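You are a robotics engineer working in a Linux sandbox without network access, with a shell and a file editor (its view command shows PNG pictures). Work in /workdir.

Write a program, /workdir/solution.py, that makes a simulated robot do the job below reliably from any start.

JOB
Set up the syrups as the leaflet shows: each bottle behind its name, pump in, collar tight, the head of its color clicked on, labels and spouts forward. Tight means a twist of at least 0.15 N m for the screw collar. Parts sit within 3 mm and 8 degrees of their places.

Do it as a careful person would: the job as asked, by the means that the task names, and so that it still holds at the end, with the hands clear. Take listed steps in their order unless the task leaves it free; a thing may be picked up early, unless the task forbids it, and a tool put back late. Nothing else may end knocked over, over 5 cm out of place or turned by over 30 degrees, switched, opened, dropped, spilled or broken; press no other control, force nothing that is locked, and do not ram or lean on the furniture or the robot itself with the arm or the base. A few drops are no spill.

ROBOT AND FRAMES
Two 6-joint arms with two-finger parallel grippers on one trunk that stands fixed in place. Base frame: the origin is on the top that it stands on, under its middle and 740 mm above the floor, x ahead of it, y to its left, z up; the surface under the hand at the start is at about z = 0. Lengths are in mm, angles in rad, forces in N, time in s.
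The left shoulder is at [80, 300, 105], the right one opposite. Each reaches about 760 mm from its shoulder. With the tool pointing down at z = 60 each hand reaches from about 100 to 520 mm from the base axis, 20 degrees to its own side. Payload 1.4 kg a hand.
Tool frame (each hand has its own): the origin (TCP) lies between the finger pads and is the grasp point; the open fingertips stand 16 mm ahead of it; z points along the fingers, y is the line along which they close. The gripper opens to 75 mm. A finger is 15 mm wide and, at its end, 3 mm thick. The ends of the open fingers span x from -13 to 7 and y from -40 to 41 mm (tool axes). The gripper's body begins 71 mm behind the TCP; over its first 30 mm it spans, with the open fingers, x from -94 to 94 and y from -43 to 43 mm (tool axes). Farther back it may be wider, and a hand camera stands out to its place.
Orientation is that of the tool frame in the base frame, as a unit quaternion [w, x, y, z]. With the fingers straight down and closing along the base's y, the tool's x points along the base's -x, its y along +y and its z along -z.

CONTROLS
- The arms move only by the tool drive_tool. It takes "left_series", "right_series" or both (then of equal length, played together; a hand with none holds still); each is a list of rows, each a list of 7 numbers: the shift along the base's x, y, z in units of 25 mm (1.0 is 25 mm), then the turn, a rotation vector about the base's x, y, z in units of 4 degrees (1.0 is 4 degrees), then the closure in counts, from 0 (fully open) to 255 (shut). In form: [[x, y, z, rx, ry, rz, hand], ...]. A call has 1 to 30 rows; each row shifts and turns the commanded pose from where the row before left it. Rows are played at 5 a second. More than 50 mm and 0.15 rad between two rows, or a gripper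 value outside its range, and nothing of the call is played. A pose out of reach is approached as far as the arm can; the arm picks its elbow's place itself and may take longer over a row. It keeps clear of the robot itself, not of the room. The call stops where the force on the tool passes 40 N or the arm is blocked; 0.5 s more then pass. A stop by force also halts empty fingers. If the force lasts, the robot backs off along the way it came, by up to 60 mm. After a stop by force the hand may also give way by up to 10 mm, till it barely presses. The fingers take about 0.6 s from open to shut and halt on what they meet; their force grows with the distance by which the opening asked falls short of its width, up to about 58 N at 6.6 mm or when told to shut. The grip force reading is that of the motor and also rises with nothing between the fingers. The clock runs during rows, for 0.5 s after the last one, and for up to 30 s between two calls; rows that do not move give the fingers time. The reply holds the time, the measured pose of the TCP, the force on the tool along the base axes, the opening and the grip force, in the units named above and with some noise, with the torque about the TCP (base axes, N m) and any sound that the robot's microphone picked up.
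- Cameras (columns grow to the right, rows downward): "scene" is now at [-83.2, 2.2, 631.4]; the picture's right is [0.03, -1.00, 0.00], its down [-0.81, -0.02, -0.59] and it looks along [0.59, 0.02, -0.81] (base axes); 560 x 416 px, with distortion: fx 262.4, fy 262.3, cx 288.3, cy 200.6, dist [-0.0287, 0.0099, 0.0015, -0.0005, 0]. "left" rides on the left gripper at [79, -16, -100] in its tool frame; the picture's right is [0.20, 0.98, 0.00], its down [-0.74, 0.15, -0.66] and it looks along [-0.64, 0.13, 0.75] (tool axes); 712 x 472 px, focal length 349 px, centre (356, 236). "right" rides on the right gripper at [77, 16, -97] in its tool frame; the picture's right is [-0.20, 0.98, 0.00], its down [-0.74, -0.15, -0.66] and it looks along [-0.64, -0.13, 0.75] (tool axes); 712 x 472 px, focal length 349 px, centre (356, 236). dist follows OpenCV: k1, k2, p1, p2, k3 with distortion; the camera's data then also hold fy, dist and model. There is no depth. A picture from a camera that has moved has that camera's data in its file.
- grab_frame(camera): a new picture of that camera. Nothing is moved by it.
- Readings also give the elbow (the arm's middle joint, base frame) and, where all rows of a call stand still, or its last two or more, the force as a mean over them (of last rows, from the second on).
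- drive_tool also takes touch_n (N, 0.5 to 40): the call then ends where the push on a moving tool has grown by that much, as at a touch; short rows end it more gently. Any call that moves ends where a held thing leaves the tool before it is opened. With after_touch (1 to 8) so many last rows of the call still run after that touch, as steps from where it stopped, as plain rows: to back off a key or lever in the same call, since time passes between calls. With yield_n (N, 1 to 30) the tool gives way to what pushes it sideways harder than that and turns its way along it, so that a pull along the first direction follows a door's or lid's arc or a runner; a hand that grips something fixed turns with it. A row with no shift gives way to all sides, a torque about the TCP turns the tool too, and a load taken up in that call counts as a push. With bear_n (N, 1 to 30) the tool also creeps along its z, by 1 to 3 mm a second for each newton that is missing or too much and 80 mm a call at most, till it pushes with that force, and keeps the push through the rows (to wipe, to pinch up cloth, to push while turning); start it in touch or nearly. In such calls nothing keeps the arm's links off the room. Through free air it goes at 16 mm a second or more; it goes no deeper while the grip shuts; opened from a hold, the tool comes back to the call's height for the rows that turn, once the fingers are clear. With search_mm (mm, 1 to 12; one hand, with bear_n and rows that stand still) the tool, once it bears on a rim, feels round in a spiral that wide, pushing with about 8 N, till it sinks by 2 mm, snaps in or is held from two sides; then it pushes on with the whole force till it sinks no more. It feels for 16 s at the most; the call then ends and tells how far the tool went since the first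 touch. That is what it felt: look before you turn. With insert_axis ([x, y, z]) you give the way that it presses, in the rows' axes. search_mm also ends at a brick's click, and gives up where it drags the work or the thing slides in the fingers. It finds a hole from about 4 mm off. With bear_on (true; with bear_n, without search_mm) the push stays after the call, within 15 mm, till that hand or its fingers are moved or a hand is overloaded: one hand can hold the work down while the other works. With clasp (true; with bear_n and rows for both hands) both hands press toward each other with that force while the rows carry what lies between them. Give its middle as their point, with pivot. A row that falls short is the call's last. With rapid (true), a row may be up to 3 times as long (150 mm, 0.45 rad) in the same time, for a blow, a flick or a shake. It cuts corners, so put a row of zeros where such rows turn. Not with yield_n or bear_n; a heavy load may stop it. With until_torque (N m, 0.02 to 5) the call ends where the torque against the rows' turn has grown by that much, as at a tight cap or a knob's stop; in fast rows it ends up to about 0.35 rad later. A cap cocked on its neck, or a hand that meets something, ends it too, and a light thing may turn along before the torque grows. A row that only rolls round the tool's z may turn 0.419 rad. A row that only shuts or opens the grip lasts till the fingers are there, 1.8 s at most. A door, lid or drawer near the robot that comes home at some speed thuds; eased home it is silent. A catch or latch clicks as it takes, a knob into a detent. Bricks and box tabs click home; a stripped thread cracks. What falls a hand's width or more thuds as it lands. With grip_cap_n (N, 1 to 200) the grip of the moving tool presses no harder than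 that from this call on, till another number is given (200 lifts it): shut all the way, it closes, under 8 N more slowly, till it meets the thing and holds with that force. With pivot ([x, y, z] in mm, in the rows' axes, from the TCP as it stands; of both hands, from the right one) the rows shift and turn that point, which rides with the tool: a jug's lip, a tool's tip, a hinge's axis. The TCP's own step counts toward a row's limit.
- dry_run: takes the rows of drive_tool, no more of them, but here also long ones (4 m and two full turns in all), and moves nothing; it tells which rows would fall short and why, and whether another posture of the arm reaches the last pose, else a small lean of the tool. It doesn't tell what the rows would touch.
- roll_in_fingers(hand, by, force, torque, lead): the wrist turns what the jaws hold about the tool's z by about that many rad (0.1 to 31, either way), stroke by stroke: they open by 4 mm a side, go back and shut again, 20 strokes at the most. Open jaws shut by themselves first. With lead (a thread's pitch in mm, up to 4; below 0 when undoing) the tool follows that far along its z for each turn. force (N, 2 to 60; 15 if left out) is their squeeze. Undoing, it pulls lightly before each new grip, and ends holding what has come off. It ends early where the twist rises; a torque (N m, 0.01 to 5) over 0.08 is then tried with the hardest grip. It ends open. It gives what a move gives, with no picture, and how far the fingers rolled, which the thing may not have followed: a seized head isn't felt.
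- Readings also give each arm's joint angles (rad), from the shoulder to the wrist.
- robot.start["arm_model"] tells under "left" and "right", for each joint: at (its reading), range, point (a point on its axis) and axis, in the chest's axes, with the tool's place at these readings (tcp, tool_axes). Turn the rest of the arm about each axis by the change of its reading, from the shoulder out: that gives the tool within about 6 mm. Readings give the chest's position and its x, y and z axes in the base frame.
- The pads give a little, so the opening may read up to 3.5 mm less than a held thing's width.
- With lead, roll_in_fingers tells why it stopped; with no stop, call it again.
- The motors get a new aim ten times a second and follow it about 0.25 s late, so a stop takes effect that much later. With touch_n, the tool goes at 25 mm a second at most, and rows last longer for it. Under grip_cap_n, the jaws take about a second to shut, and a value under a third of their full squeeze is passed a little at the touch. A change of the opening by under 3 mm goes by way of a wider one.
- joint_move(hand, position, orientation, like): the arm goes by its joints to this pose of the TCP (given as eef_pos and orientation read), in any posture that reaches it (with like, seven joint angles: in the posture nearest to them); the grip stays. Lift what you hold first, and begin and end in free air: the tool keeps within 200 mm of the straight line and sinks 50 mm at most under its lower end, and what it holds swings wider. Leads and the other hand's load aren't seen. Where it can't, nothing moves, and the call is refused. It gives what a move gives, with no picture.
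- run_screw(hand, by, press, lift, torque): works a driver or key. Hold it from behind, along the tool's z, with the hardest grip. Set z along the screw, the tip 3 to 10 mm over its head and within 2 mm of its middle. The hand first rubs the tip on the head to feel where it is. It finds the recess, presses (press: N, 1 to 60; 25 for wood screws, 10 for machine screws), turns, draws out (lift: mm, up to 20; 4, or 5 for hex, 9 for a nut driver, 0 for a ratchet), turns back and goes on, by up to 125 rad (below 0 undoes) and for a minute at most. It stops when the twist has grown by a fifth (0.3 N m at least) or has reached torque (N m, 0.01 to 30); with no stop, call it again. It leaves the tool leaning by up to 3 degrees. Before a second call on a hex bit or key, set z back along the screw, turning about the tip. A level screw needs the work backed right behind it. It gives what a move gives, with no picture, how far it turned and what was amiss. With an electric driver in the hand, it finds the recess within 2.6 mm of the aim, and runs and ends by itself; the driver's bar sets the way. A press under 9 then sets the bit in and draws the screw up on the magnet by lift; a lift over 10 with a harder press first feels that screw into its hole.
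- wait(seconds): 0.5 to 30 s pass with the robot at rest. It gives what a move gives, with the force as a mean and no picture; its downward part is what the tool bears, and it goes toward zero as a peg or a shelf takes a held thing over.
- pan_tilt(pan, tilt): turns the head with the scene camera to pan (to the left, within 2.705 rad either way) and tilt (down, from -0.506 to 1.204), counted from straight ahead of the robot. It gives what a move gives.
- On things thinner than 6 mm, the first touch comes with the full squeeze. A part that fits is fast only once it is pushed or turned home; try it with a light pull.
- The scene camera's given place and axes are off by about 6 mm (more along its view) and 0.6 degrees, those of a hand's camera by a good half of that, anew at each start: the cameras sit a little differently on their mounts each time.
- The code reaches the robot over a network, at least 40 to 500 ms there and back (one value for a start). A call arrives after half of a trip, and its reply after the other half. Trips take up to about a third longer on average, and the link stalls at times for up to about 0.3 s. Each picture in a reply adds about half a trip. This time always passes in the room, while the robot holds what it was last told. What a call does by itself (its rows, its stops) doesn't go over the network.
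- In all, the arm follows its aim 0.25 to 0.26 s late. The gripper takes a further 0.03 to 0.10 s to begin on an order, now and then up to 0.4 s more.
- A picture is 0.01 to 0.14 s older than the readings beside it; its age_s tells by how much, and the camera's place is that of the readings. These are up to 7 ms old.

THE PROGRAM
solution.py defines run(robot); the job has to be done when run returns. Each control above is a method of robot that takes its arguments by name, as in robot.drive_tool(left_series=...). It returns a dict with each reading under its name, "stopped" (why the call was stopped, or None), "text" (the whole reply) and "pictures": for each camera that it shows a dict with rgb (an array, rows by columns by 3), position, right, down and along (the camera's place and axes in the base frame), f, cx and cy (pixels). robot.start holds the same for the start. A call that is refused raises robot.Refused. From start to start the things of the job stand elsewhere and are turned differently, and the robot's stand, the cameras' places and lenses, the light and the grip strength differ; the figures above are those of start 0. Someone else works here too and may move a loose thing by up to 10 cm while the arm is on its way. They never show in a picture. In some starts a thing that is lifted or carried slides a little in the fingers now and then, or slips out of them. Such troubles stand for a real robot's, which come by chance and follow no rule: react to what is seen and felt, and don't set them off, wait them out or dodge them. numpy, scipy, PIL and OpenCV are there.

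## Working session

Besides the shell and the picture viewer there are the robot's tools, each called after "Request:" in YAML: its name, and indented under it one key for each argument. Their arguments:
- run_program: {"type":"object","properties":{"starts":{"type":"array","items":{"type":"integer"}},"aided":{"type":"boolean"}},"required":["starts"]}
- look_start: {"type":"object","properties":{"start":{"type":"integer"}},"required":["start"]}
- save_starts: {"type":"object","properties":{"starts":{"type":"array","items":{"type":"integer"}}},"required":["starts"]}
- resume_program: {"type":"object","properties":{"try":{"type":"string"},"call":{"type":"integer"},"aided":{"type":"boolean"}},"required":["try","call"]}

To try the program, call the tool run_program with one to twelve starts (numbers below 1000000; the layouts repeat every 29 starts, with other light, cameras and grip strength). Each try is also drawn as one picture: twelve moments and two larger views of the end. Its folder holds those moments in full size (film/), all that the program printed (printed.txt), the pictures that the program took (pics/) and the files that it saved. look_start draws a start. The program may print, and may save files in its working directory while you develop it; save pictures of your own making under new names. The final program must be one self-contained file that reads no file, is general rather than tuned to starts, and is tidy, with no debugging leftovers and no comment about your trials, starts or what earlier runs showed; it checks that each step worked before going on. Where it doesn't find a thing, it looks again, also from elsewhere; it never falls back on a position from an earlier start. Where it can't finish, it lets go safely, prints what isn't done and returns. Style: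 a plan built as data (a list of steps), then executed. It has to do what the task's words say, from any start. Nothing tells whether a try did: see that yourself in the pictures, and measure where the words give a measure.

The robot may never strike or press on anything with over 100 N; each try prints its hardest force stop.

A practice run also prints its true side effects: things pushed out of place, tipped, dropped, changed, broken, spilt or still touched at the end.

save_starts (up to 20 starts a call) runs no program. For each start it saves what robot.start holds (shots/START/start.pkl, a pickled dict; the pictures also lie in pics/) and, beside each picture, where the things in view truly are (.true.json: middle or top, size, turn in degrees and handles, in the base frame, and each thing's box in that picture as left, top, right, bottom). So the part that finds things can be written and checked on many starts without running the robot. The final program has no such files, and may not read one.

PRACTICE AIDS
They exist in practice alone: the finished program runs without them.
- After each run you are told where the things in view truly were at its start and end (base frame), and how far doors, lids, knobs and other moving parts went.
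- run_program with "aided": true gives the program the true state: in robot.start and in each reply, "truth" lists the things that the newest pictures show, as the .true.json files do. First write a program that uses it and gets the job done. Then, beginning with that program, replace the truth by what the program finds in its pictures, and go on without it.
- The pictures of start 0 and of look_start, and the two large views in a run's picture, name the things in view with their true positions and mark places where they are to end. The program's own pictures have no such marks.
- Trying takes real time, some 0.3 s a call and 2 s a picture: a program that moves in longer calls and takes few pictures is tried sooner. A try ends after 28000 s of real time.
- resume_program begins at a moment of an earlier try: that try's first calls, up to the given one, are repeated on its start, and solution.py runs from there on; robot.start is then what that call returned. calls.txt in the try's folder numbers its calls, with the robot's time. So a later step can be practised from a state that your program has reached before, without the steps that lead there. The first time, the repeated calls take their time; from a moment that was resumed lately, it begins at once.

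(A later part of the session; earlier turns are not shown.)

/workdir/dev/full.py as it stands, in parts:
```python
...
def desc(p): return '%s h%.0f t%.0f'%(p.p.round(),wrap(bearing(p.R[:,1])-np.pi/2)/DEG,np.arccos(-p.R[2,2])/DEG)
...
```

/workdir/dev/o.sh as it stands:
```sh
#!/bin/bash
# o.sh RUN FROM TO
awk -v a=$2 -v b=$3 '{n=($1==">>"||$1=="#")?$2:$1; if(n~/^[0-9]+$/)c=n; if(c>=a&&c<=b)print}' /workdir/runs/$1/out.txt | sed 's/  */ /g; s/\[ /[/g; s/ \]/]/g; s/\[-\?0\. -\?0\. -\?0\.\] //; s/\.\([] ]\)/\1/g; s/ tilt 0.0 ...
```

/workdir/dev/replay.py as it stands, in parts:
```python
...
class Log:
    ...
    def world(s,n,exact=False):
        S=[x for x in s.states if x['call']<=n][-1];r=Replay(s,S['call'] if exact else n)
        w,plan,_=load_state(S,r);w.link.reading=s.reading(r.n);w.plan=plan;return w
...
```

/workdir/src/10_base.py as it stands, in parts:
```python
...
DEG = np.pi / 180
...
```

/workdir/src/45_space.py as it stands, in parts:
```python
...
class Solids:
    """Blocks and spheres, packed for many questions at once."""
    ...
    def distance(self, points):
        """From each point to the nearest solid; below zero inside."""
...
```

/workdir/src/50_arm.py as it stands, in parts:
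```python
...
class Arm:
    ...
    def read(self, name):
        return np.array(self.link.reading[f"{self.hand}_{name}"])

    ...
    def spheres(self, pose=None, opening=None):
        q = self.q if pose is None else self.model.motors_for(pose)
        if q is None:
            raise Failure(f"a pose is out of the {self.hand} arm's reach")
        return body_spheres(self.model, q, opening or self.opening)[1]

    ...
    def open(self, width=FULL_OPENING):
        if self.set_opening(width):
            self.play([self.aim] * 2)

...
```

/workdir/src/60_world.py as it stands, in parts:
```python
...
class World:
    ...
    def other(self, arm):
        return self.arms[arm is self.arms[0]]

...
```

Request:
run_program:
  starts: [20,32,33,36,41,44,48,50,51,56]
  aided: true

```text
start 20: the program ran to its end; ended at 2575 s after 1621 calls; force stops 0; side effects: none; picture: runs/022_start20/film.png
truly, at the start (base frame, mm): lemon syrup bottle middle [457.0, 429.0, 78.0], turned -124.0 degrees; syrup pump middle [401.0, -289.0, 94.0], turned -68.0 degrees; raspberry syrup bottle middle [319.0, 322.0, 78.0], turned -87.0 degrees; syrup pump middle [421.0, -336.0, 94.0], turned -68.0 degrees; mint syrup bottle middle [394.0, 137.0, 78.0], turned 9.0 degrees; syrup pump middle [440.0, -382.0, 94.0], turned -68.0 degrees; lavender syrup bottle middle [243.0, 198.0, 78.0], turned -70.0 degrees; syrup pump middle [459.0, -428.0, 94.0], turned -68.0 degrees; screw collar middle [290.0, -245.0, 10.0], turned -115.0 degrees; pump head middle [169.0, -80.0, 12.0], turned -106.0 degrees; screw collar middle [171.0, -316.0, 10.0], turned -88.0 degrees; pump head middle [103.0, 52.0, 12.0], turned -83.0 degrees; screw collar middle [309.0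, -377.0, 10.0], turned -67.0 degrees; pump head middle [139.0, -148.0, 12.0], turned -21.0 degrees; screw collar middle [228.0, -453.0, 10.0], turned -97.0 degrees; pump head middle [175.0, -13.0, 12.0], turned -97.0 degrees
truly, at the end (base frame, mm): lemon syrup bottle middle [283.0, 80.0, 94.0], turned -95.0 degrees; syrup pump middle [283.0, -161.0, 130.0], turned -40.0 degrees; raspberry syrup bottle middle [284.0, -1.0, 94.0], turned -90.0 degrees; syrup pump middle [283.0, -81.0, 130.0], turned -14.0 degrees; mint syrup bottle middle [284.0, -81.0, 94.0], turned -88.0 degrees; syrup pump middle [284.0, -1.0, 130.0], turned -22.0 degrees; lavender syrup bottle middle [283.0, -160.0, 94.0], turned -88.0 degrees; syrup pump middle [283.0, 80.0, 130.0], turned -12.0 degrees; screw collar middle [284.0, -1.0, 168.0], turned -129.0 degrees; pump head middle [269.0, 80.0, 215.0], turned -88.0 degrees; screw collar middle [283.0, 80.0, 168.0], turned -43.0 degrees; pump head middle [270.0, -1.0, 216.0], turned -90.0 degrees; screw collar middle [283.0, -160.0, 168.0], turned -28.0 degrees; pump head middle [269.0, -82.0, 215.0], turned -86.0 degrees; screw collar middle [284.0, -81.0, 168.0], turned -1.0 degrees; pump head middle [269.0, -164.0, 215.0], turned -78.0 degrees
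Could not stand the raspberry bottle behind its name: the left arm stopped: stopped in row 8 (left hand): the held thing left the tool; the commanded pose is now the measured one.
Could not screw the raspberry collar tight: something holds the right hand back.
Could not screw the lemon collar tight: something holds the right hand back.
Could not screw the raspberry collar tight: something holds the right hand back.
Could not screw the lemon collar tight: something holds the right hand back.
Could not screw the raspberry collar tight: something holds the right hand back.
Could not screw the lemon collar tight: something holds the right hand back.
Could not screw the raspberry collar tight: something holds the right hand back.

start 32: the program ran to its end; ended at 2157 s after 1276 calls; force stops 0; side effects: none; picture: runs/022_start32/film.png
truly, at the start (base frame, mm): lemon syrup bottle middle [540.0, 361.0, 78.0], turned -71.0 degrees; syrup pump middle [573.0, -323.0, 94.0], turned -94.0 degrees; raspberry syrup bottle middle [396.0, 218.0, 78.0], turned -114.0 degrees; syrup pump middle [570.0, -373.0, 94.0], turned -94.0 degrees; mint syrup bottle middle [503.0, 95.0, 78.0], turned -83.0 degrees; syrup pump middle [566.0, -423.0, 94.0], turned -94.0 degrees; lavender syrup bottle middle [386.0, 135.0, 78.0], turned 73.0 degrees; syrup pump middle [563.0, -473.0, 94.0], turned -94.0 degrees; screw collar middle [313.0, -310.0, 10.0], turned -119.0 degrees; pump head middle [236.0, -136.0, 12.0], turned -33.0 degrees; screw collar middle [428.0, -306.0, 10.0], turned -76.0 degrees; pump head middle [245.0, 57.0, 12.0], turned -74.0 degrees; pump head middle [227.0, -253.0, 12.0], turned -20.0 degrees; screw collar middle [422.0, -461.0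, 10.0], turned -100.0 degrees; pump head middle [247.0, -20.0, 12.0], turned -118.0 degrees; drying stand middle [568.0, -398.0, 68.0], turned -94.0 degrees
truly, at the end (base frame, mm): lemon syrup bottle middle [383.0, 31.0, 94.0], turned -90.0 degrees; syrup pump middle [384.0, -210.0, 130.0], turned -71.0 degrees; raspberry syrup bottle middle [384.0, -51.0, 94.0], turned -93.0 degrees; syrup pump middle [383.0, -131.0, 130.0], turned -69.0 degrees; mint syrup bottle middle [384.0, -131.0, 94.0], turned -92.0 degrees; syrup pump middle [383.0, -52.0, 130.0], turned -64.0 degrees; lavender syrup bottle middle [385.0, -211.0, 94.0], turned -93.0 degrees; syrup pump middle [383.0, 30.0, 130.0], turned -49.0 degrees; screw collar middle [383.0, 31.0, 168.0], turned -66.0 degrees; pump head middle [370.0, 30.0, 215.0], turned -91.0 degrees; screw collar middle [384.0, -51.0, 168.0], turned -83.0 degrees; pump head middle [369.0, -51.0, 215.0], turned -91.0 degrees; screw collar middle [384.0, -131.0, 168.0], turned -70.0 degrees; pump head middle [369.0, -131.0, 215.0], turned -91.0 degrees; screw collar middle [385.0, -211.0, 168.0], turned -77.0 degrees; pump head middle [370.0, -210.0, 215.0], turned -92.0 degrees
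All four syrups are set up.

start 33: the program ran to its end; ended at 2216 s after 1380 calls; force stops 1, the hardest at 47 N; side effects: none; picture: runs/022_start33/film.png
truly, at the start (base frame, mm): lemon syrup bottle middle [347.0, 466.0, 78.0], turned 166.0 degrees; syrup pump middle [471.0, -207.0, 94.0], turned -109.0 degrees; raspberry syrup bottle middle [447.0, 383.0, 78.0], turned -69.0 degrees; syrup pump middle [455.0, -254.0, 94.0], turned -109.0 degrees; mint syrup bottle middle [396.0, 239.0, 78.0], turned -84.0 degrees; syrup pump middle [438.0, -301.0, 94.0], turned -109.0 degrees; lavender syrup bottle middle [229.0, 313.0, 78.0], turned -60.0 degrees; syrup pump middle [422.0, -349.0, 94.0], turned -109.0 degrees; screw collar middle [371.0, -50.0, 10.0], turned -106.0 degrees; pump head middle [130.0, 15.0, 12.0], turned -100.0 degrees; screw collar middle [270.0, -231.0, 10.0], turned -108.0 degrees; pump head middle [160.0, 186.0, 12.0], turned -125.0 degrees; screw collar middle [233.0, -300.0, 10.0], turned -73.0 degrees; pump head middle [132.0, -90.0, 12.0], turned -89.0 degrees; screw collar middle [330.0, -282.0, 10.0], turned 2.0 degrees; pump head middle [158.0, 80.0, 12.0], turned -85.0 degrees
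truly, at the end (base frame, mm): lemon syrup bottle middle [283.0, 179.0, 94.0], turned -96.0 degrees; syrup pump middle [284.0, 18.0, 130.0], turned -62.0 degrees; raspberry syrup bottle middle [284.0, 101.0, 94.0], turned -88.0 degrees; syrup pump middle [283.0, 180.0, 130.0], turned -97.0 degrees; mint syrup bottle middle [283.0, 19.0, 94.0], turned -97.0 degrees; syrup pump middle [284.0, 101.0, 130.0], turned -38.0 degrees; lavender syrup bottle middle [284.0, -59.0, 94.0], turned -93.0 degrees; syrup pump middle [285.0, -59.0, 130.0], turned -43.0 degrees; screw collar middle [284.0, 101.0, 168.0], turned -26.0 degrees; pump head middle [269.0, 180.0, 215.0], turned -91.0 degrees; screw collar middle [283.0, 19.0, 168.0], turned -60.0 degrees; pump head middle [160.0, 186.0, 12.0], turned -125.0 degrees; screw collar middle [283.0, 179.0, 168.0], turned -54.0 degrees; pump head middle [270.0, 19.0, 215.0], turned -92.0 degrees; screw collar middle [284.0, -59.0, 168.0], turned 36.0 degrees; pump head middle [271.0, -59.0, 215.0], turned -89.0 degrees
Could not turn the lavender label forward: the left arm stopped: stopped in row 12 (left hand): the force on the tool passed its limit at 47 N (the readings are from after the stop) (hand on the robot's body); the commanded pose is now the measured one.
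Could not put a pump into the mint bottle: the pump is not where it should be.
Could not click the raspberry head on: something holds the right hand back.
Could not click the raspberry head on: something holds the right hand back.
Could not click the raspberry head on: something holds the right hand back.
Could not click the raspberry head on: something holds the right hand back.
Could not click the raspberry head on: something holds the right hand back.
Could not see that the lavender spout and label face forward: the right arm stopped: out of reach.

start 36: the program ran to its end; ended at 1962 s after 1202 calls; force stops 0; side effects: none; picture: runs/022_start36/film.png
truly, at the start (base frame, mm): lemon syrup bottle middle [656.0, 318.0, 78.0], turned 41.0 degrees; syrup pump middle [485.0, -321.0, 94.0], turned -93.0 degrees; raspberry syrup bottle middle [434.0, 283.0, 78.0], turned -138.0 degrees; syrup pump middle [482.0, -372.0, 94.0], turned -93.0 degrees; mint syrup bottle middle [491.0, 83.0, 78.0], turned -109.0 degrees; syrup pump middle [480.0, -421.0, 94.0], turned -93.0 degrees; lavender syrup bottle middle [311.0, 157.0, 78.0], turned -63.0 degrees; syrup pump middle [477.0, -471.0, 94.0], turned -93.0 degrees; screw collar middle [270.0, -260.0, 10.0], turned -85.0 degrees; pump head middle [255.0, -128.0, 12.0], turned -33.0 degrees; screw collar middle [354.0, -304.0, 10.0], turned -70.0 degrees; pump head middle [252.0, 29.0, 12.0], turned -90.0 degrees; screw collar middle [263.0, -351.0, 10.0], turned -100.0 degrees; pump head middle [232.0, -196.0, 12.0], turned -85.0 degrees; screw collar middle [234.0, -544.0, 10.0], turned 96.0 degrees; pump head middle [238.0, -51.0, 12.0], turned -127.0 degrees
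truly, at the end (base frame, mm): lemon syrup bottle middle [384.0, 30.0, 94.0], turned -90.0 degrees; syrup pump middle [384.0, -130.0, 130.0], turned -60.0 degrees; raspberry syrup bottle middle [385.0, -50.0, 94.0], turned -91.0 degrees; syrup pump middle [385.0, 29.0, 130.0], turned -27.0 degrees; mint syrup bottle middle [384.0, -130.0, 94.0], turned -91.0 degrees; syrup pump middle [384.0, -209.0, 130.0], turned -62.0 degrees; lavender syrup bottle middle [384.0, -209.0, 94.0], turned -90.0 degrees; syrup pump middle [385.0, -50.0, 130.0], turned -43.0 degrees; screw collar middle [385.0, -50.0, 168.0], turned -50.0 degrees; pump head middle [371.0, 29.0, 215.0], turned -89.0 degrees; screw collar middle [384.0, -130.0, 168.0], turned -41.0 degrees; pump head middle [372.0, -51.0, 215.0], turned -90.0 degrees; screw collar middle [384.0, 30.0, 168.0], turned -15.0 degrees; pump head middle [370.0, -130.0, 215.0], turned -90.0 degrees; screw collar middle [384.0, -209.0, 168.0], turned 162.0 degrees; pump head middle [371.0, -209.0, 215.0], turned -88.0 degrees
Could not put a pump into the lavender bottle: the pump is not where it should be.
Could not put a pump into the raspberry bottle: the right arm stopped: stopped in row 1 (right hand): the held thing left the tool; the commanded pose is now the measured one.
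All four syrups are set up.

start 41: the program ran to its end; ended at 2727 s after 1510 calls; force stops 5, the hardest at 54 N; side effects: none; picture: runs/022_start41/film.png
truly, at the start (base frame, mm): lemon syrup bottle middle [465.0, 425.0, 78.0], turned 47.0 degrees; syrup pump middle [421.0, -243.0, 94.0], turned -103.0 degrees; raspberry syrup bottle middle [306.0, 329.0, 78.0], turned -115.0 degrees; syrup pump middle [409.0, -292.0, 94.0], turned -112.0 degrees; mint syrup bottle middle [382.0, 138.0, 78.0], turned -85.0 degrees; syrup pump middle [398.0, -340.0, 94.0], turned -103.0 degrees; lavender syrup bottle middle [362.0, 244.0, 78.0], turned -107.0 degrees; syrup pump middle [386.0, -389.0, 94.0], turned -103.0 degrees; screw collar middle [217.0, -243.0, 10.0], turned 4.0 degrees; pump head middle [125.0, -26.0, 12.0], turned -73.0 degrees; screw collar middle [274.0, -210.0, 10.0], turned -73.0 degrees; pump head middle [147.0, 128.0, 12.0], turned -95.0 degrees; screw collar middle [212.0, -322.0, 10.0], turned -104.0 degrees; pump head middle [172.0, -144.0, 12.0], turned -68.0 degrees; screw collar middle [284.0, -414.0, 10.0], turned -80.0 degrees; pump head middle [116.0, 56.0, 12.0], turned -120.0 degrees
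truly, at the end (base frame, mm): lemon syrup bottle middle [284.0, 129.0, 94.0], turned -95.0 degrees; syrup pump middle [285.0, -110.0, 130.0], turned -71.0 degrees; raspberry syrup bottle middle [284.0, 51.0, 94.0], turned -88.0 degrees; syrup pump middle [284.0, 129.0, 130.0], turned -67.0 degrees; mint syrup bottle middle [285.0, -31.0, 94.0], turned -92.0 degrees; syrup pump middle [283.0, 51.0, 130.0], turned -38.0 degrees; lavender syrup bottle middle [285.0, -110.0, 94.0], turned -88.0 degrees; syrup pump middle [285.0, -31.0, 130.0], turned -31.0 degrees; screw collar middle [284.0, 51.0, 168.0], turned 71.0 degrees; pump head middle [270.0, 130.0, 214.0], turned -97.0 degrees; screw collar middle [285.0, -31.0, 168.0], turned -42.0 degrees; pump head middle [269.0, 53.0, 215.0], turned -100.0 degrees; screw collar middle [284.0, 129.0, 168.0], turned -81.0 degrees; pump head middle [172.0, -144.0, 12.0], turned -68.0 degrees; screw collar middle [285.0, -110.0, 168.0], turned -16.0 degrees; pump head middle [271.0, -111.0, 215.0], turned -86.0 degrees
Could not put a pump into the lavender bottle: the pump is not where it should be.
Could not put a pump into the lavender bottle: the pump is not where it should be.
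Could not put a pump into the lavender bottle: the right arm stopped: stopped in row 1 (right hand): the held thing left the tool; the commanded pose is now the measured one.
Could not screw the mint collar tight: the left arm stopped: out of reach.
Could not click the mint head on: the right arm stopped: stopped in row 8 (right hand): the force on the tool passed its limit at 53 N (the readings are from after the stop) (hand on the robot's body); the commanded pose is now the measured one.
The raspberry head has been moved.
Could not click the raspberry head on: things have been moved.
Could not click the mint head on: the right arm stopped: stopped in row 8 (right hand): the force on the tool passed its limit at 54 N (the readings are from after the stop) (hand on the robot's body); the commanded pose is now the measured one.

start 44: the program ran to its end; ended at 2348 s after 1347 calls; force stops 0; side effects: none; picture: runs/022_start44/film.png
truly, at the start (base frame, mm): lemon syrup bottle middle [477.0, 442.0, 78.0], turned -24.0 degrees; syrup pump middle [573.0, -289.0, 94.0], turned -113.0 degrees; raspberry syrup bottle middle [414.0, 298.0, 78.0], turned -73.0 degrees; syrup pump middle [554.0, -335.0, 94.0], turned -113.0 degrees; mint syrup bottle middle [491.0, 195.0, 78.0], turned -145.0 degrees; syrup pump middle [535.0, -381.0, 94.0], turned -113.0 degrees; lavender syrup bottle middle [322.0, 205.0, 78.0], turned -67.0 degrees; syrup pump middle [515.0, -428.0, 94.0], turned -113.0 degrees; screw collar middle [293.0, -271.0, 10.0], turned -77.0 degrees; pump head middle [271.0, -98.0, 12.0], turned -75.0 degrees; screw collar middle [423.0, -262.0, 10.0], turned -97.0 degrees; pump head middle [292.0, 73.0, 12.0], turned 11.0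 degrees; screw collar middle [297.0, -382.0, 10.0], turned -111.0 degrees; pump head middle [186.0, -72.0, 12.0], turned -80.0 degrees; screw collar middle [318.0, -465.0, 10.0], turned -60.0 degrees; pump head middle [255.0, -12.0, 12.0], turned -122.0 degrees
truly, at the end (base frame, mm): lemon syrup bottle middle [385.0, 79.0, 94.0], turned -90.0 degrees; syrup pump middle [384.0, 79.0, 130.0], turned -82.0 degrees; raspberry syrup bottle middle [384.0, -1.0, 94.0], turned -92.0 degrees; syrup pump middle [384.0, -1.0, 130.0], turned -82.0 degrees; mint syrup bottle middle [383.0, -79.0, 94.0], turned -87.0 degrees; syrup pump middle [383.0, -79.0, 130.0], turned -67.0 degrees; lavender syrup bottle middle [385.0, -160.0, 94.0], turned -92.0 degrees; syrup pump middle [385.0, -160.0, 130.0], turned -85.0 degrees; screw collar middle [385.0, 79.0, 168.0], turned -5.0 degrees; pump head middle [370.0, 80.0, 215.0], turned -94.0 degrees; screw collar middle [383.0, -79.0, 168.0], turned -114.0 degrees; pump head middle [370.0, -1.0, 215.0], turned -90.0 degrees; screw collar middle [384.0, -1.0, 168.0], turned -47.0 degrees; pump head middle [369.0, -80.0, 216.0], turned -89.0 degrees; screw collar middle [385.0, -160.0, 168.0], turned -26.0 degrees; pump head middle [371.0, -160.0, 215.0], turned -91.0 degrees
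Could not screw the lemon collar tight: the collar is not where it should be.
All four syrups are set up.

start 48: the program ran to its end; ended at 2625 s after 1299 calls; force stops 0; side effects: none; picture: runs/022_start48/film.png
truly, at the start (base frame, mm): lemon syrup bottle middle [332.0, 314.0, 78.0], turned -87.0 degrees; syrup pump middle [537.0, -292.0, 94.0], turned -105.0 degrees; raspberry syrup bottle middle [470.0, 285.0, 78.0], turned -72.0 degrees; syrup pump middle [524.0, -340.0, 94.0], turned -105.0 degrees; mint syrup bottle middle [427.0, 77.0, 78.0], turned -78.0 degrees; syrup pump middle [511.0, -388.0, 94.0], turned -105.0 degrees; lavender syrup bottle middle [349.0, 189.0, 78.0], turned -113.0 degrees; syrup pump middle [497.0, -436.0, 94.0], turned -105.0 degrees; screw collar middle [406.0, -290.0, 10.0], turned -93.0 degrees; pump head middle [179.0, -72.0, 12.0], turned -113.0 degrees; screw collar middle [292.0, -289.0, 10.0], turned -106.0 degrees; pump head middle [154.0, 2.0, 12.0], turned -97.0 degrees; screw collar middle [402.0, -415.0, 10.0], turned 134.0 degrees; pump head middle [175.0, -216.0, 12.0], turned 74.0 degrees; screw collar middle [404.0, -492.0, 10.0], turned -112.0 degrees; pump head middle [233.0, 18.0, 12.0], turned 66.0 degrees
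truly, at the end (base frame, mm): lemon syrup bottle middle [334.0, 80.0, 94.0], turned -88.0 degrees; syrup pump middle [334.0, 80.0, 130.0], turned -70.0 degrees; raspberry syrup bottle middle [336.0, 0.0, 94.0], turned -89.0 degrees; syrup pump middle [335.0, -1.0, 130.0], turned -70.0 degrees; mint syrup bottle middle [335.0, -80.0, 94.0], turned -89.0 degrees; syrup pump middle [335.0, -81.0, 130.0], turned -71.0 degrees; lavender syrup bottle middle [335.0, -161.0, 94.0], turned -91.0 degrees; syrup pump middle [335.0, -161.0, 130.0], turned -48.0 degrees; screw collar middle [336.0, 0.0, 168.0], turned -51.0 degrees; pump head middle [320.0, 80.0, 215.0], turned -90.0 degrees; screw collar middle [334.0, 80.0, 168.0], turned -85.0 degrees; pump head middle [321.0, 0.0, 215.0], turned -90.0 degrees; screw collar middle [335.0, -80.0, 168.0], turned -169.0 degrees; pump head middle [321.0, -81.0, 215.0], turned -90.0 degrees; screw collar middle [335.0, -161.0, 168.0], turned -68.0 degrees; pump head middle [322.0, -160.0, 215.0], turned -92.0 degrees
The stand has shifted.
All four syrups are set up.

start 50: the program ran to its end; ended at 2177 s after 1249 calls; force stops 0; side effects: none; picture: runs/022_start50/film.png
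truly, at the start (base frame, mm): lemon syrup bottle middle [457.0, 394.0, 78.0], turned -78.0 degrees; syrup pump middle [479.0, -286.0, 94.0], turned -88.0 degrees; raspberry syrup bottle middle [412.0, 315.0, 78.0], turned -108.0 degrees; syrup pump middle [481.0, -336.0, 94.0], turned -88.0 degrees; mint syrup bottle middle [502.0, 147.0, 78.0], turned -85.0 degrees; syrup pump middle [483.0, -386.0, 94.0], turned -88.0 degrees; lavender syrup bottle middle [279.0, 213.0, 78.0], turned -82.0 degrees; syrup pump middle [485.0, -436.0, 94.0], turned -88.0 degrees; screw collar middle [492.0, -207.0, 10.0], turned -88.0 degrees; pump head middle [212.0, -42.0, 12.0], turned -45.0 degrees; screw collar middle [291.0, -247.0, 10.0], turned -121.0 degrees; pump head middle [185.0, 77.0, 12.0], turned -107.0 degrees; screw collar middle [302.0, -332.0, 10.0], turned -115.0 degrees; pump head middle [191.0, -147.0, 12.0], turned 138.0 degrees; screw collar middle [340.0, -396.0, 10.0], turned -101.0 degrees; pump head middle [262.0, 34.0, 12.0], turned -29.0 degrees
truly, at the end (base frame, mm): lemon syrup bottle middle [384.0, 79.0, 94.0], turned -91.0 degrees; syrup pump middle [385.0, -161.0, 130.0], turned -71.0 degrees; raspberry syrup bottle middle [384.0, -1.0, 94.0], turned -90.0 degrees; syrup pump middle [385.0, -79.0, 130.0], turned -48.0 degrees; mint syrup bottle middle [385.0, -80.0, 94.0], turned -91.0 degrees; syrup pump middle [384.0, -1.0, 130.0], turned -51.0 degrees; lavender syrup bottle middle [384.0, -161.0, 94.0], turned -91.0 degrees; syrup pump middle [384.0, 79.0, 130.0], turned -41.0 degrees; screw collar middle [384.0, -161.0, 168.0], turned 27.0 degrees; pump head middle [370.0, 79.0, 215.0], turned -88.0 degrees; screw collar middle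 [384.0, 79.0, 168.0], turned -125.0 degrees; pump head middle [370.0, -1.0, 215.0], turned -91.0 degrees; screw collar middle [384.0, -1.0, 168.0], turned -54.0 degrees; pump head middle [372.0, -79.0, 216.0], turned -91.0 degrees; screw collar middle [385.0, -80.0, 168.0], turned -75.0 degrees; pump head middle [371.0, -160.0, 215.0], turned -92.0 degrees
All four syrups are set up.

start 51: the program ran to its end; ended at 2223 s after 1314 calls; force stops 0; side effects: none; picture: runs/022_start51/film.png
truly, at the start (base frame, mm): lemon syrup bottle middle [405.0, 405.0, 78.0], turned 167.0 degrees; syrup pump middle [463.0, -262.0, 94.0], turned -87.0 degrees; raspberry syrup bottle middle [499.0, 341.0, 78.0], turned -116.0 degrees; syrup pump middle [465.0, -312.0, 94.0], turned -87.0 degrees; mint syrup bottle middle [470.0, 141.0, 78.0], turned -74.0 degrees; syrup pump middle [468.0, -362.0, 94.0], turned -87.0 degrees; lavender syrup bottle middle [396.0, 237.0, 78.0], turned -118.0 degrees; screw collar middle [371.0, -193.0, 10.0], turned -83.0 degrees; pump head middle [206.0, 25.0, 12.0], turned -79.0 degrees; screw collar middle [472.0, -174.0, 10.0], turned -133.0 degrees; pump head middle [201.0, 111.0, 12.0], turned -52.0 degrees; screw collar middle [358.0, -274.0, 10.0], turned -60.0 degrees; pump head middle [263.0, -156.0, 12.0], turned -113.0 degrees; screw collar middle [275.0, -281.0, 10.0], turned -121.0 degrees; pump head middle [294.0, 60.0, 12.0], turned -172.0 degrees; drying stand middle [467.0, -337.0, 68.0], turned -87.0 degrees
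truly, at the end (base frame, mm): lemon syrup bottle middle [385.0, 129.0, 94.0], turned -88.0 degrees; syrup pump middle [384.0, -109.0, 130.0], turned -66.0 degrees; raspberry syrup bottle middle [385.0, 50.0, 94.0], turned -89.0 degrees; syrup pump middle [384.0, -31.0, 130.0], turned -59.0 degrees; mint syrup bottle middle [384.0, -31.0, 94.0], turned -91.0 degrees; syrup pump middle [385.0, 50.0, 130.0], turned -47.0 degrees; lavender syrup bottle middle [384.0, -109.0, 94.0], turned -89.0 degrees; syrup pump middle [385.0, 129.0, 130.0], turned -45.0 degrees; screw collar middle [385.0, 129.0, 168.0], turned -90.0 degrees; pump head middle [371.0, 129.0, 215.0], turned -90.0 degrees; screw collar middle [384.0, -109.0, 168.0], turned -161.0 degrees; pump head middle [371.0, 50.0, 215.0], turned -91.0 degrees; screw collar middle [384.0, -31.0, 168.0], turned -23.0 degrees; pump head middle [371.0, -31.0, 215.0], turned -90.0 degrees; screw collar middle [385.0, 50.0, 168.0], turned -64.0 degrees; pump head middle [370.0, -109.0, 215.0], turned -90.0 degrees
Could not screw the lavender collar tight: the left arm stopped: out of reach.
All four syrups are set up.

start 56: the program ran to its end; ended at 2597 s after 1175 calls; force stops 0; side effects: none; picture: runs/022_start56/film.png
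truly, at the start (base frame, mm): lemon syrup bottle middle [381.0, 354.0, 78.0], turned -49.0 degrees; syrup pump middle [522.0, -320.0, 94.0], turned -88.0 degrees; raspberry syrup bottle middle [563.0, 289.0, 78.0], turned -115.0 degrees; syrup pump middle [524.0, -370.0, 94.0], turned -88.0 degrees; mint syrup bottle middle [488.0, 139.0, 78.0], turned -87.0 degrees; syrup pump middle [526.0, -420.0, 94.0], turned -88.0 degrees; lavender syrup bottle middle [343.0, 193.0, 78.0], turned -89.0 degrees; syrup pump middle [528.0, -470.0, 94.0], turned -88.0 degrees; screw collar middle [477.0, -145.0, 10.0], turned -60.0 degrees; pump head middle [254.0, -82.0, 12.0], turned -45.0 degrees; screw collar middle [347.0, -253.0, 10.0], turned -67.0 degrees; pump head middle [268.0, 63.0, 12.0], turned 87.0 degrees; screw collar middle [266.0, -330.0, 10.0], turned -59.0 degrees; pump head middle [258.0, -228.0, 12.0], turned -34.0 degrees; screw collar middle [424.0, -335.0, 10.0], turned -83.0 degrees; pump head middle [232.0, -6.0, 12.0], turned 42.0 degrees
truly, at the end (base frame, mm): lemon syrup bottle middle [375.0, 222.0, 94.0], turned -95.0 degrees; syrup pump middle [62.0, 123.0, 26.0], turned 126.0 degrees; raspberry syrup bottle middle [370.0, 141.0, 94.0], turned -95.0 degrees; syrup pump middle [364.0, 61.0, 130.0], turned -49.0 degrees; mint syrup bottle middle [364.0, 61.0, 94.0], turned -93.0 degrees; syrup pump middle [370.0, 141.0, 130.0], turned -40.0 degrees; lavender syrup bottle middle [90.0, 146.0, 26.0], turned 127.0 degrees; syrup pump middle [375.0, 222.0, 130.0], turned -23.0 degrees; screw collar middle [375.0, 222.0, 174.0], turned -83.0 degrees; pump head middle [369.0, -317.0, 12.0], turned -92.0 degrees; screw collar middle [364.0,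 61.0, 168.0], turned -90.0 degrees; pump head middle [270.0, 80.0, 12.0], turned 69.0 degrees; screw collar middle [370.0, 141.0, 174.0], turned 29.0 degrees; pump head middle [351.0, 60.0, 216.0], turned -86.0 degrees; screw collar middle [31.0, 101.0, 25.0], turned 126.0 degrees; pump head middle [215.0, 0.0, 12.0], turned -60.0 degrees
Could not screw the raspberry collar tight: something holds the right hand back.
Could not screw the lemon collar tight: the left arm stopped: out of reach.
Could not screw the raspberry collar tight: the left arm stopped: out of reach.
Could not screw the lemon collar tight: the right arm stopped: out of reach.
Could not screw the raspberry collar tight: something holds the left hand back.
Could not screw the lemon collar tight: something holds the left hand back.
Could not screw the raspberry collar tight: the raspberry bottle is not where it should be.
Could not recover: the right arm stopped: stopped in row 18 (right hand): the arm was blocked (hand on something outside); the commanded pose is now the measured one.
```

```bash
cd /workdir; sort -k2 -n tmp/mon.txt | tail -1; for s in 20 32 33 36 41 44 48 50 51 56; do echo "== $s $(grep '>>' runs/022_start$s/out.txt | tail -1 | cut -c1-36)"; awk '/^ +[0-9]+ /{n=$1} /^>>/{n=$2} /^ +#/{n=$2} /^(Could|Not|The |Trace)/{print n, $0}' runs/022_start$s/out.txt | sed 's/; the commanded.*//; s/(the readings are from after the stop)//; s/stopped in row//; s/Could not //' | cut -c1-150 | head -14; done
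```

```text
21:00:31 2750 1234 9.56
== 20 >> 1591 t=2509 cpu=334 wall=5963 see
159 stand the raspberry bottle behind its name: the left arm stopped:  8 (left hand): the held thing left the tool
919 screw the raspberry collar tight: something holds the right hand back.
931 screw the lemon collar tight: something holds the right hand back.
938 screw the raspberry collar tight: something holds the right hand back.
955 screw the lemon collar tight: something holds the right hand back.
962 screw the raspberry collar tight: something holds the right hand back.
975 screw the lemon collar tight: something holds the right hand back.
982 screw the raspberry collar tight: something holds the right hand back.
== 32 >> 1265 t=2128 cpu=252 wall=5451 see
== 33 >> 1377 t=2199 cpu=300 wall=5372 see
232 turn the lavender label forward: the left arm stopped:  12 (left hand): the force on the tool passed its limit at 47 N  (hand on the robot's body)
335 put a pump into the mint bottle: the pump is not where it should be.
1156 click the raspberry head on: something holds the right hand back.
1198 click the raspberry head on: something holds the right hand back.
1202 click the raspberry head on: something holds the right hand back.
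1205 click the raspberry head on: something holds the right hand back.
1209 click the raspberry head on: something holds the right hand back.
1217 see that the lavender spout and label face forward: the right arm stopped: out of reach.
1226 see that the mint spout and label face forward: something holds the left hand back.
1227 see that the raspberry spout and label face forward: the raspberry bottle has no head.
1232 see that the lemon spout and label face forward: the right arm stopped: out of reach.
1251 see that the mint spout and label face forward: something holds the left hand back.
1252 see that the raspberry spout and label face forward: the raspberry bottle has no head.
1285 see that the mint spout and label face forward: something holds the left hand back.
== 36 >> 1192 t=1938 cpu=253 wall=4938 see
266 put a pump into the lavender bottle: the pump is not where it should be.
345 put a pump into the raspberry bottle: the right arm stopped:  1 (right hand): the held thing left the tool
== 41 >> 1507 t=2714 cpu=321 wall=6231 see
251 put a pump into the lavender bottle: the pump is not where it should be.
445 put a pump into the lavender bottle: the pump is not where it should be.
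468 put a pump into the lavender bottle: the right arm stopped:  1 (right hand): the held thing left the tool
802 screw the mint collar tight: the left arm stopped: out of reach.
1065 click the mint head on: the right arm stopped:  8 (right hand): the force on the tool passed its limit at 53 N  (hand on the robot's body)
1069 The raspberry head has been moved.
1069 click the raspberry head on: things have been moved.
1112 click the mint head on: the right arm stopped:  8 (right hand): the force on the tool passed its limit at 54 N  (hand on the robot's body)
1163 click the mint head on: the right arm stopped:  8 (right hand): the force on the tool passed its limit at 48 N  (hand on the robot's body)
1170 click the mint head on: the right arm stopped:  8 (right hand): the force on the tool passed its limit at 50 N  (hand on the robot's body)
1176 click the mint head on: the right arm stopped:  8 (right hand): the force on the tool passed its limit at 49 N  (hand on the robot's body)
1225 see that the mint spout and label face forward: the mint bottle has no head.
1496 see that the lemon spout and label face forward: the head does not come to sit right.
1497 see that the mint spout and label face forward: the mint bottle has no head.
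== 44 >> 1337 t=2321 cpu=262 wall=5613 see
1000 screw the lemon collar tight: the collar is not where it should be.
== 48 >> 1271 t=2563 cpu=261 wall=6041 see
741 The stand has shifted.
== 50 >> 1239 t=2150 cpu=254 wall=5256 see
== 51 >> 1304 t=2198 cpu=268 wall=5359 see
724 screw the lavender collar tight: the left arm stopped: out of reach.
== 56 >> 1174 t=2595 cpu=801 wall=5613 see
861 screw the raspberry collar tight: something holds the right hand back.
866 screw the lemon collar tight: the left arm stopped: out of reach.
878 screw the raspberry collar tight: the left arm stopped: out of reach.
884 screw the lemon collar tight: the right arm stopped: out of reach.
894 screw the raspberry collar tight: something holds the left hand back.
903 screw the lemon collar tight: something holds the left hand back.
905 screw the raspberry collar tight: the raspberry bottle is not where it should be.
916 recover: the right arm stopped:  18 (right hand): the arm was blocked (hand on something outside)
916 The rack has been moved.
916 The rack has shifted.
917 screw the lemon collar tight: the left arm has no free way.
918 The rack has shifted.
919 screw the raspberry collar tight: the left arm has no free way.
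921 screw the lemon collar tight: the left arm has no free way.
```

```bash
cd /workdir && dev/o.sh 022_start20 908 932 | cut -c1-420; echo; grep -h '#' runs/022_start*/out.txt | sed 's/^ *# [0-9]* //; s/[0-9.]\+/N/g' | tr "'" '\n' | grep -v '^[], []*$' | cut -c1-260 | sort | uniq -c | sort -rn | head -24
```

```text
 913 lowered -1.9 [0.6 0.4 -1.9] [-0 -0.1 0.1] lag [1.3 -0.6 4.8] [-0.2 -0.4 0.2] [-2.3 -1.1 13.8]
 916 twist plan ('left', '[277 5 182] h-22 t39', -80, '[277 3 117] h16 t90')
 # 918 ['right hand out of reach, approached as far as the arm can: row 13 (row 13: joint 6 at its end (1 is at the shoulder); short by 5.0 mm and 0.017 rad)']
 919 confirm raspberry bottle [4.5 -3.1 0.5] [err [-0.6 1.8 0] yaw -2/-1]
Could not screw the raspberry collar tight: something holds the right hand back.
>> 920 t=1369 cpu=222 wall=3386 screw the lemon collar tight
 921 twist plan ('right', '[278 82 182] h82 t39', -60, '[278 86 102] h-80 t83')
 924 confirm lemon bottle [0.9 -2.1 1.1] [err [-5.3 1.9 0.6] yaw 1/-1]
 931 confirm lemon bottle [2 -2 1.6] [err [-4.2 2 1.1] yaw 1/0]
Could not screw the lemon collar tight: something holds the right hand back.

   1229 stops so far: N, the hardest at N N
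    166 stops so far: N
     35 heard: snap
     15 right hand out of reach, approached as far as the arm can: row N (row N: the arm would meet the other arm; short by N mm and N rad)
     14 the right forearm leant on something, up to N N
      7 left hand out of reach, approached as far as the arm can: row N (row N: the arm would meet the other arm; short by N mm and N rad)
      6 s body); the commanded pose is now the measured one"]
      5 t take that pose from this posture; short by N mm and N rad)"]
      5 ["right hand out of reach, approached as far as the arm can: row N (row N: the arm can
      5 , "stopped in row N (right hand): the force on the tool passed its limit at N N (the readings are from after the stop) (hand on the robot
      4 left hand out of reach, approached as far as the arm can: row N (row N: joint N at its end (N is at the shoulder); short by N mm and N rad)
      3 right hand out of reach, approached as far as the arm can: row N (row N: joint N at its end (N is at the shoulder); short by N mm and N rad)
      2 stopped in row N (right hand): the held thing left the tool; the commanded pose is now the measured one
      2 s body; short by N mm and N rad)"]
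      2 ["left hand out of reach, approached as far as the arm can: row N (row N: the arm would meet the robot
      1 stopped in row N (right hand): the arm was blocked (hand on something outside); the commanded pose is now the measured one
      1 stopped in row N (left hand): the held thing left the tool; the commanded pose is now the measured one
      1 , "stopped in row N (left hand): the force on the tool passed its limit at N N (the readings are from after the stop) (hand on the robot
```

```bash
cd /workdir && cat > tmp/ev.py <<'E'
exec(open('/workdir/dev/replay.py').read())
def nm(i): return 'fin%d'%i if i<34 else 'palm%d'%(i-34) if i<56 else 'cam' if i==56 else 'link%d'%(i-57)
for run in sys.argv[1:]:
    L=Log(run);last=-9
    for n,(c,k,r) in L.calls.items():
        m=re.findall(r'(the arm would meet[^;]*|joint \d at its end|can.t take that pose|leant on something, up to \d+|hand on the robot|blocked)',r['text'])
        if not m or n<L.states[0]['call']: continue
        w=L.world(n);h='left' if 'left_series' in k else 'right';A=w.arms[h=='right'];a,b=A.spheres(),w.other(A).spheres()
        D=cdist(a[:,:3],b[:,:3])-a[:,3:]-b[:,3];i,j=np.unravel_index(D.argmin(),D.shape)
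        g=Solids(w.fixed[:2]).distance(a[:,:3])-a[:,3];t=g.argmin()
        print(run[-2:],n,h[0],m[0][-22:],re.findall(r'short by ([\d.]+) mm and ([\d.]+)',r['text'])[-1:],desc(A.pose),'q',(A.q/DEG).round(),'arms',nm(i),nm(j),round(D.min()),'trunk',nm(t),round(g[t]),a[t].round() if g[t]<40 else '')
E
python tmp/ev.py 022_start{20,32,33,36,41,44,48,50,51} | sed 's/  */ /g; s/\. / /g; s/\.\]/]/g'; python tmp/ev.py 022_start56 | sed 's/  */ /g; s/\. / /g; s/\.\]/]/g' | head -22
```

```text
20 871 r can't take that pose [('0.0', '0.052')] [276 -78 182] h41 t39 q [ 47 -18 112 45 5 3] arms fin0 fin24 9 trunk cam 191 
20 918 r joint 6 at its end [('5.0', '0.017')] [205 39 170] h-3 t80 q [ 92 10 104 67 80 116] arms cam link9 159 trunk link1 2 [ 48 21 315 46]
32 920 r can't take that pose [('0.0', '0.052')] [383 33 180] h66 t39 q [ 42 20 74 51 -14 -20] arms fin0 fin25 6 trunk link8 190 
33 232 l hand on the robot [] [124 86 81] h-55 t57 q [-94 -49 157 21 -35 -16] arms palm13 fin30 30 trunk fin21 50 
33 1155 r uld meet the other arm [('12.0', '0.017')] [138 146 97] h5 t38 q [88 36 62 71 38 78] arms link2 link8 14 trunk link4 39 [ 66 24 349 41]
33 1197 r uld meet the other arm [('3.0', '0.0')] [138 147 96] h7 t37 q [88 37 62 70 37 76] arms link2 link8 14 trunk link4 40 
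33 1201 r uld meet the other arm [('12.0', '0.017')] [139 146 96] h6 t37 q [88 37 62 70 38 77] arms link2 link8 15 trunk link4 40 
33 1208 r uld meet the other arm [('12.0', '0.0')] [139 147 96] h6 t37 q [88 37 62 71 38 77] arms link2 link8 15 trunk link4 40 
33 1216 r uld meet the other arm [('7.0', '0.017')] [104 88 427] h52 t67 q [91 4 46 62 28 31] arms fin13 link1 23 trunk cam 77 
33 1217 r uld meet the other arm [('18.0', '0.122')] [103 88 428] h53 t67 q [91 4 46 62 28 31] arms fin13 link1 22 trunk cam 77 
33 1219 l uld meet the other arm [('9.0', '0.052')] [219 61 214] h-78 t20 q [-56 -1 84 76 5 26] arms link1 fin13 22 trunk fin29 159 
33 1221 r uld meet the other arm [('6.0', '0.017')] [103 88 428] h53 t67 q [91 4 46 62 28 31] arms fin13 link1 22 trunk cam 77 
33 1223 r joint 4 at its end [('10.0', '0.017')] [171 -9 423] h36 t57 q [78 5 33 87 28 33] arms fin2 link2 31 trunk cam 110 
33 1225 l joint 4 at its end [('5.0', '0.017')] [221 67 276] h-61 t25 q [-54 1 67 86 3 11] arms palm12 fin1 38 trunk fin27 171 
33 1232 r joint 4 at its end [('36.0', '0.122')] [168 -43 406] h31 t54 q [77 -4 46 87 29 37] arms fin0 link5 277 trunk cam 111 
33 1234 l joint 4 at its end [('6.0', '0.017')] [211 263 168] h-89 t30 q [ 1 -29 116 87 27 95] arms palm12 fin0 253 trunk link8 206 
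41 802 l uld meet the other arm [('17.0', '0.122')] [316 86 251] h-30 t81 q [-44 -39 138 -1 -12 -16] arms fin3 link1 22 trunk cam 195 
41 1065 r hand on the robot [] [ 158 -142 29] h35 t34 q [ 70 -44 156 34 17 35] arms link0 cam 46 trunk fin26 108 
41 1112 r hand on the robot [] [ 156 -145 27] h35 t33 q [ 71 -44 156 34 17 36] arms link0 fin27 219 trunk palm3 108 
41 1163 r hand on the robot [] [ 156 -140 25] h36 t33 q [ 69 -43 156 33 15 34] arms palm15 fin3 216 trunk fin26 106 
41 1170 r hand on the robot [] [ 160 -139 29] h35 t34 q [ 71 -43 156 33 18 36] arms link0 fin3 230 trunk palm3 107 
41 1176 r hand on the robot [] [ 159 -141 29] h34 t34 q [ 70 -44 156 33 18 36] arms link0 fin3 232 trunk palm3 108 
44 749 r can't take that pose [('0.0', '0.052')] [ 385 -162 182] h42 t47 q [ 17 -10 111 36 -17 -21] arms fin26 palm13 13 trunk link9 215 
44 1029 r can't take that pose [('0.0', '0.052')] [381 79 184] h68 t47 q [ 45 21 77 39 -16 -18] arms fin0 fin25 14 trunk link8 181 
50 928 r can't take that pose [('0.0', '0.052')] [370 82 183] h71 t48 q [ 45 18 80 35 -19 -20] arms fin0 fin25 12 trunk link8 179 
51 724 l uld meet the other arm [('18.0', '0.052')] [196 -32 311] h-71 t88 q [-57 -31 128 -6 14 -28] arms fin32 palm18 21 trunk cam 91 
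56 857 l uld meet the other arm [('9.0', '0.0')] [ 260 -269 229] h-79 t58 q [-68 37 45 34 10 6] arms fin33 link8 46 trunk link8 103 
56 858 l meet the robot's body [('5.0', '0.017')] [ 35 -147 224] h-39 t62 q [-107 11 82 44 -51 -54] arms fin3 link11 101 trunk palm17 15 [-33 -75 330 35]
56 860 r uld meet the other arm [('6.0', '0.0')] [329 -8 133] h9 t91 q [ 67 8 145 -64 58 -1] arms link3 fin2 11 trunk link1 107 
56 866 l meet the robot's body [('18.0', '0.052')] [ 44 -121 225] h-33 t62 q [-108 9 83 51 -54 -63] arms fin33 link8 75 trunk palm17 2 [-29 -54 332 35]
56 877 l uld meet the other arm [('9.0', '0.052')] [ 52 -125 243] h-32 t60 q [-105 7 81 51 -50 -64] arms fin2 link4 29 trunk palm20 7 [-42 -56 283 15]
56 878 l uld meet the other arm [('39.0', '0.087')] [ 51 -125 243] h-32 t60 q [-105 7 81 51 -49 -64] arms fin2 link4 30 trunk palm20 7 [-42 -56 284 15]
56 879 r on something, up to 6 [] [368 -3 115] h8 t90 q [ 61 15 140 -65 53 1] arms link4 fin2 30 trunk link1 117 
56 880 r on something, up to 6 [] [369 -3 115] h8 t90 q [ 61 15 140 -65 53 1] arms link4 fin2 30 trunk link1 118 
56 881 r uld meet the other arm [('3.0', '0.0')] [368 -4 115] h8 t90 q [ 61 15 140 -65 53 1] arms link4 fin2 30 trunk link1 118 
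56 883 r uld meet the other arm [('4.0', '0.0')] [368 -3 115] h8 t90 q [ 61 15 140 -65 53 1] arms link4 fin2 30 trunk link1 117 
56 884 r uld meet the other arm [('37.0', '0.105')] [368 -2 116] h8 t90 q [ 61 15 140 -65 53 1] arms link4 fin2 30 trunk link1 117 
56 885 r on something, up to 5 [] [368 -2 117] h8 t90 q [ 61 15 140 -65 53 1] arms link4 fin2 30 trunk link1 117 
56 886 r uld meet the other arm [('4.0', '0.0')] [368 -2 117] h8 t90 q [ 61 15 140 -65 53 1] arms link4 fin2 30 trunk link1 117 
56 888 r on something, up to 5 [] [368 -2 117] h8 t90 q [ 61 15 140 -65 53 1] arms link4 fin2 30 trunk link1 117 
56 889 r uld meet the other arm [('4.0', '0.017')] [368 -2 117] h8 t90 q [ 61 15 140 -65 53 1] arms link4 fin2 30 trunk link1 118 
56 891 r uld meet the other arm [('11.0', '0.0')] [368 -2 117] h8 t90 q [ 61 15 140 -65 53 1] arms link4 fin2 30 trunk link1 117 
56 892 l uld meet the other arm [('10.0', '0.017')] [ 26 -125 370] h-56 t65 q [-102 2 63 50 -30 -41] arms fin2 link6 35 trunk cam 38 [-74 -29 357 22]
56 895 r on something, up to 5 [] [368 -2 117] h8 t90 q [ 61 15 140 -65 53 1] arms link6 fin2 33 trunk link1 117 
56 897 r uld meet the other arm [('4.0', '0.017')] [368 -2 117] h8 t90 q [ 61 15 140 -65 53 1] arms link6 fin2 33 trunk link1 118 
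56 902 l joint 3 at its end [('12.0', '0.035')] [156 61 222] h-86 t105 q [-47 -73 175 -34 20 -59] arms fin1 link8 306 trunk cam 81 
56 913 l joint 3 at its end [('12.0', '0.035')] [172 67 219] h-85 t105 q [-36 -66 175 -41 31 -59] arms fin0 palm18 47 trunk cam 96 
56 916 r blocked [] [341 -16 207] h34 t62 q [ 49 -11 116 13 14 7] arms fin26 fin12 147 trunk cam 180 
```

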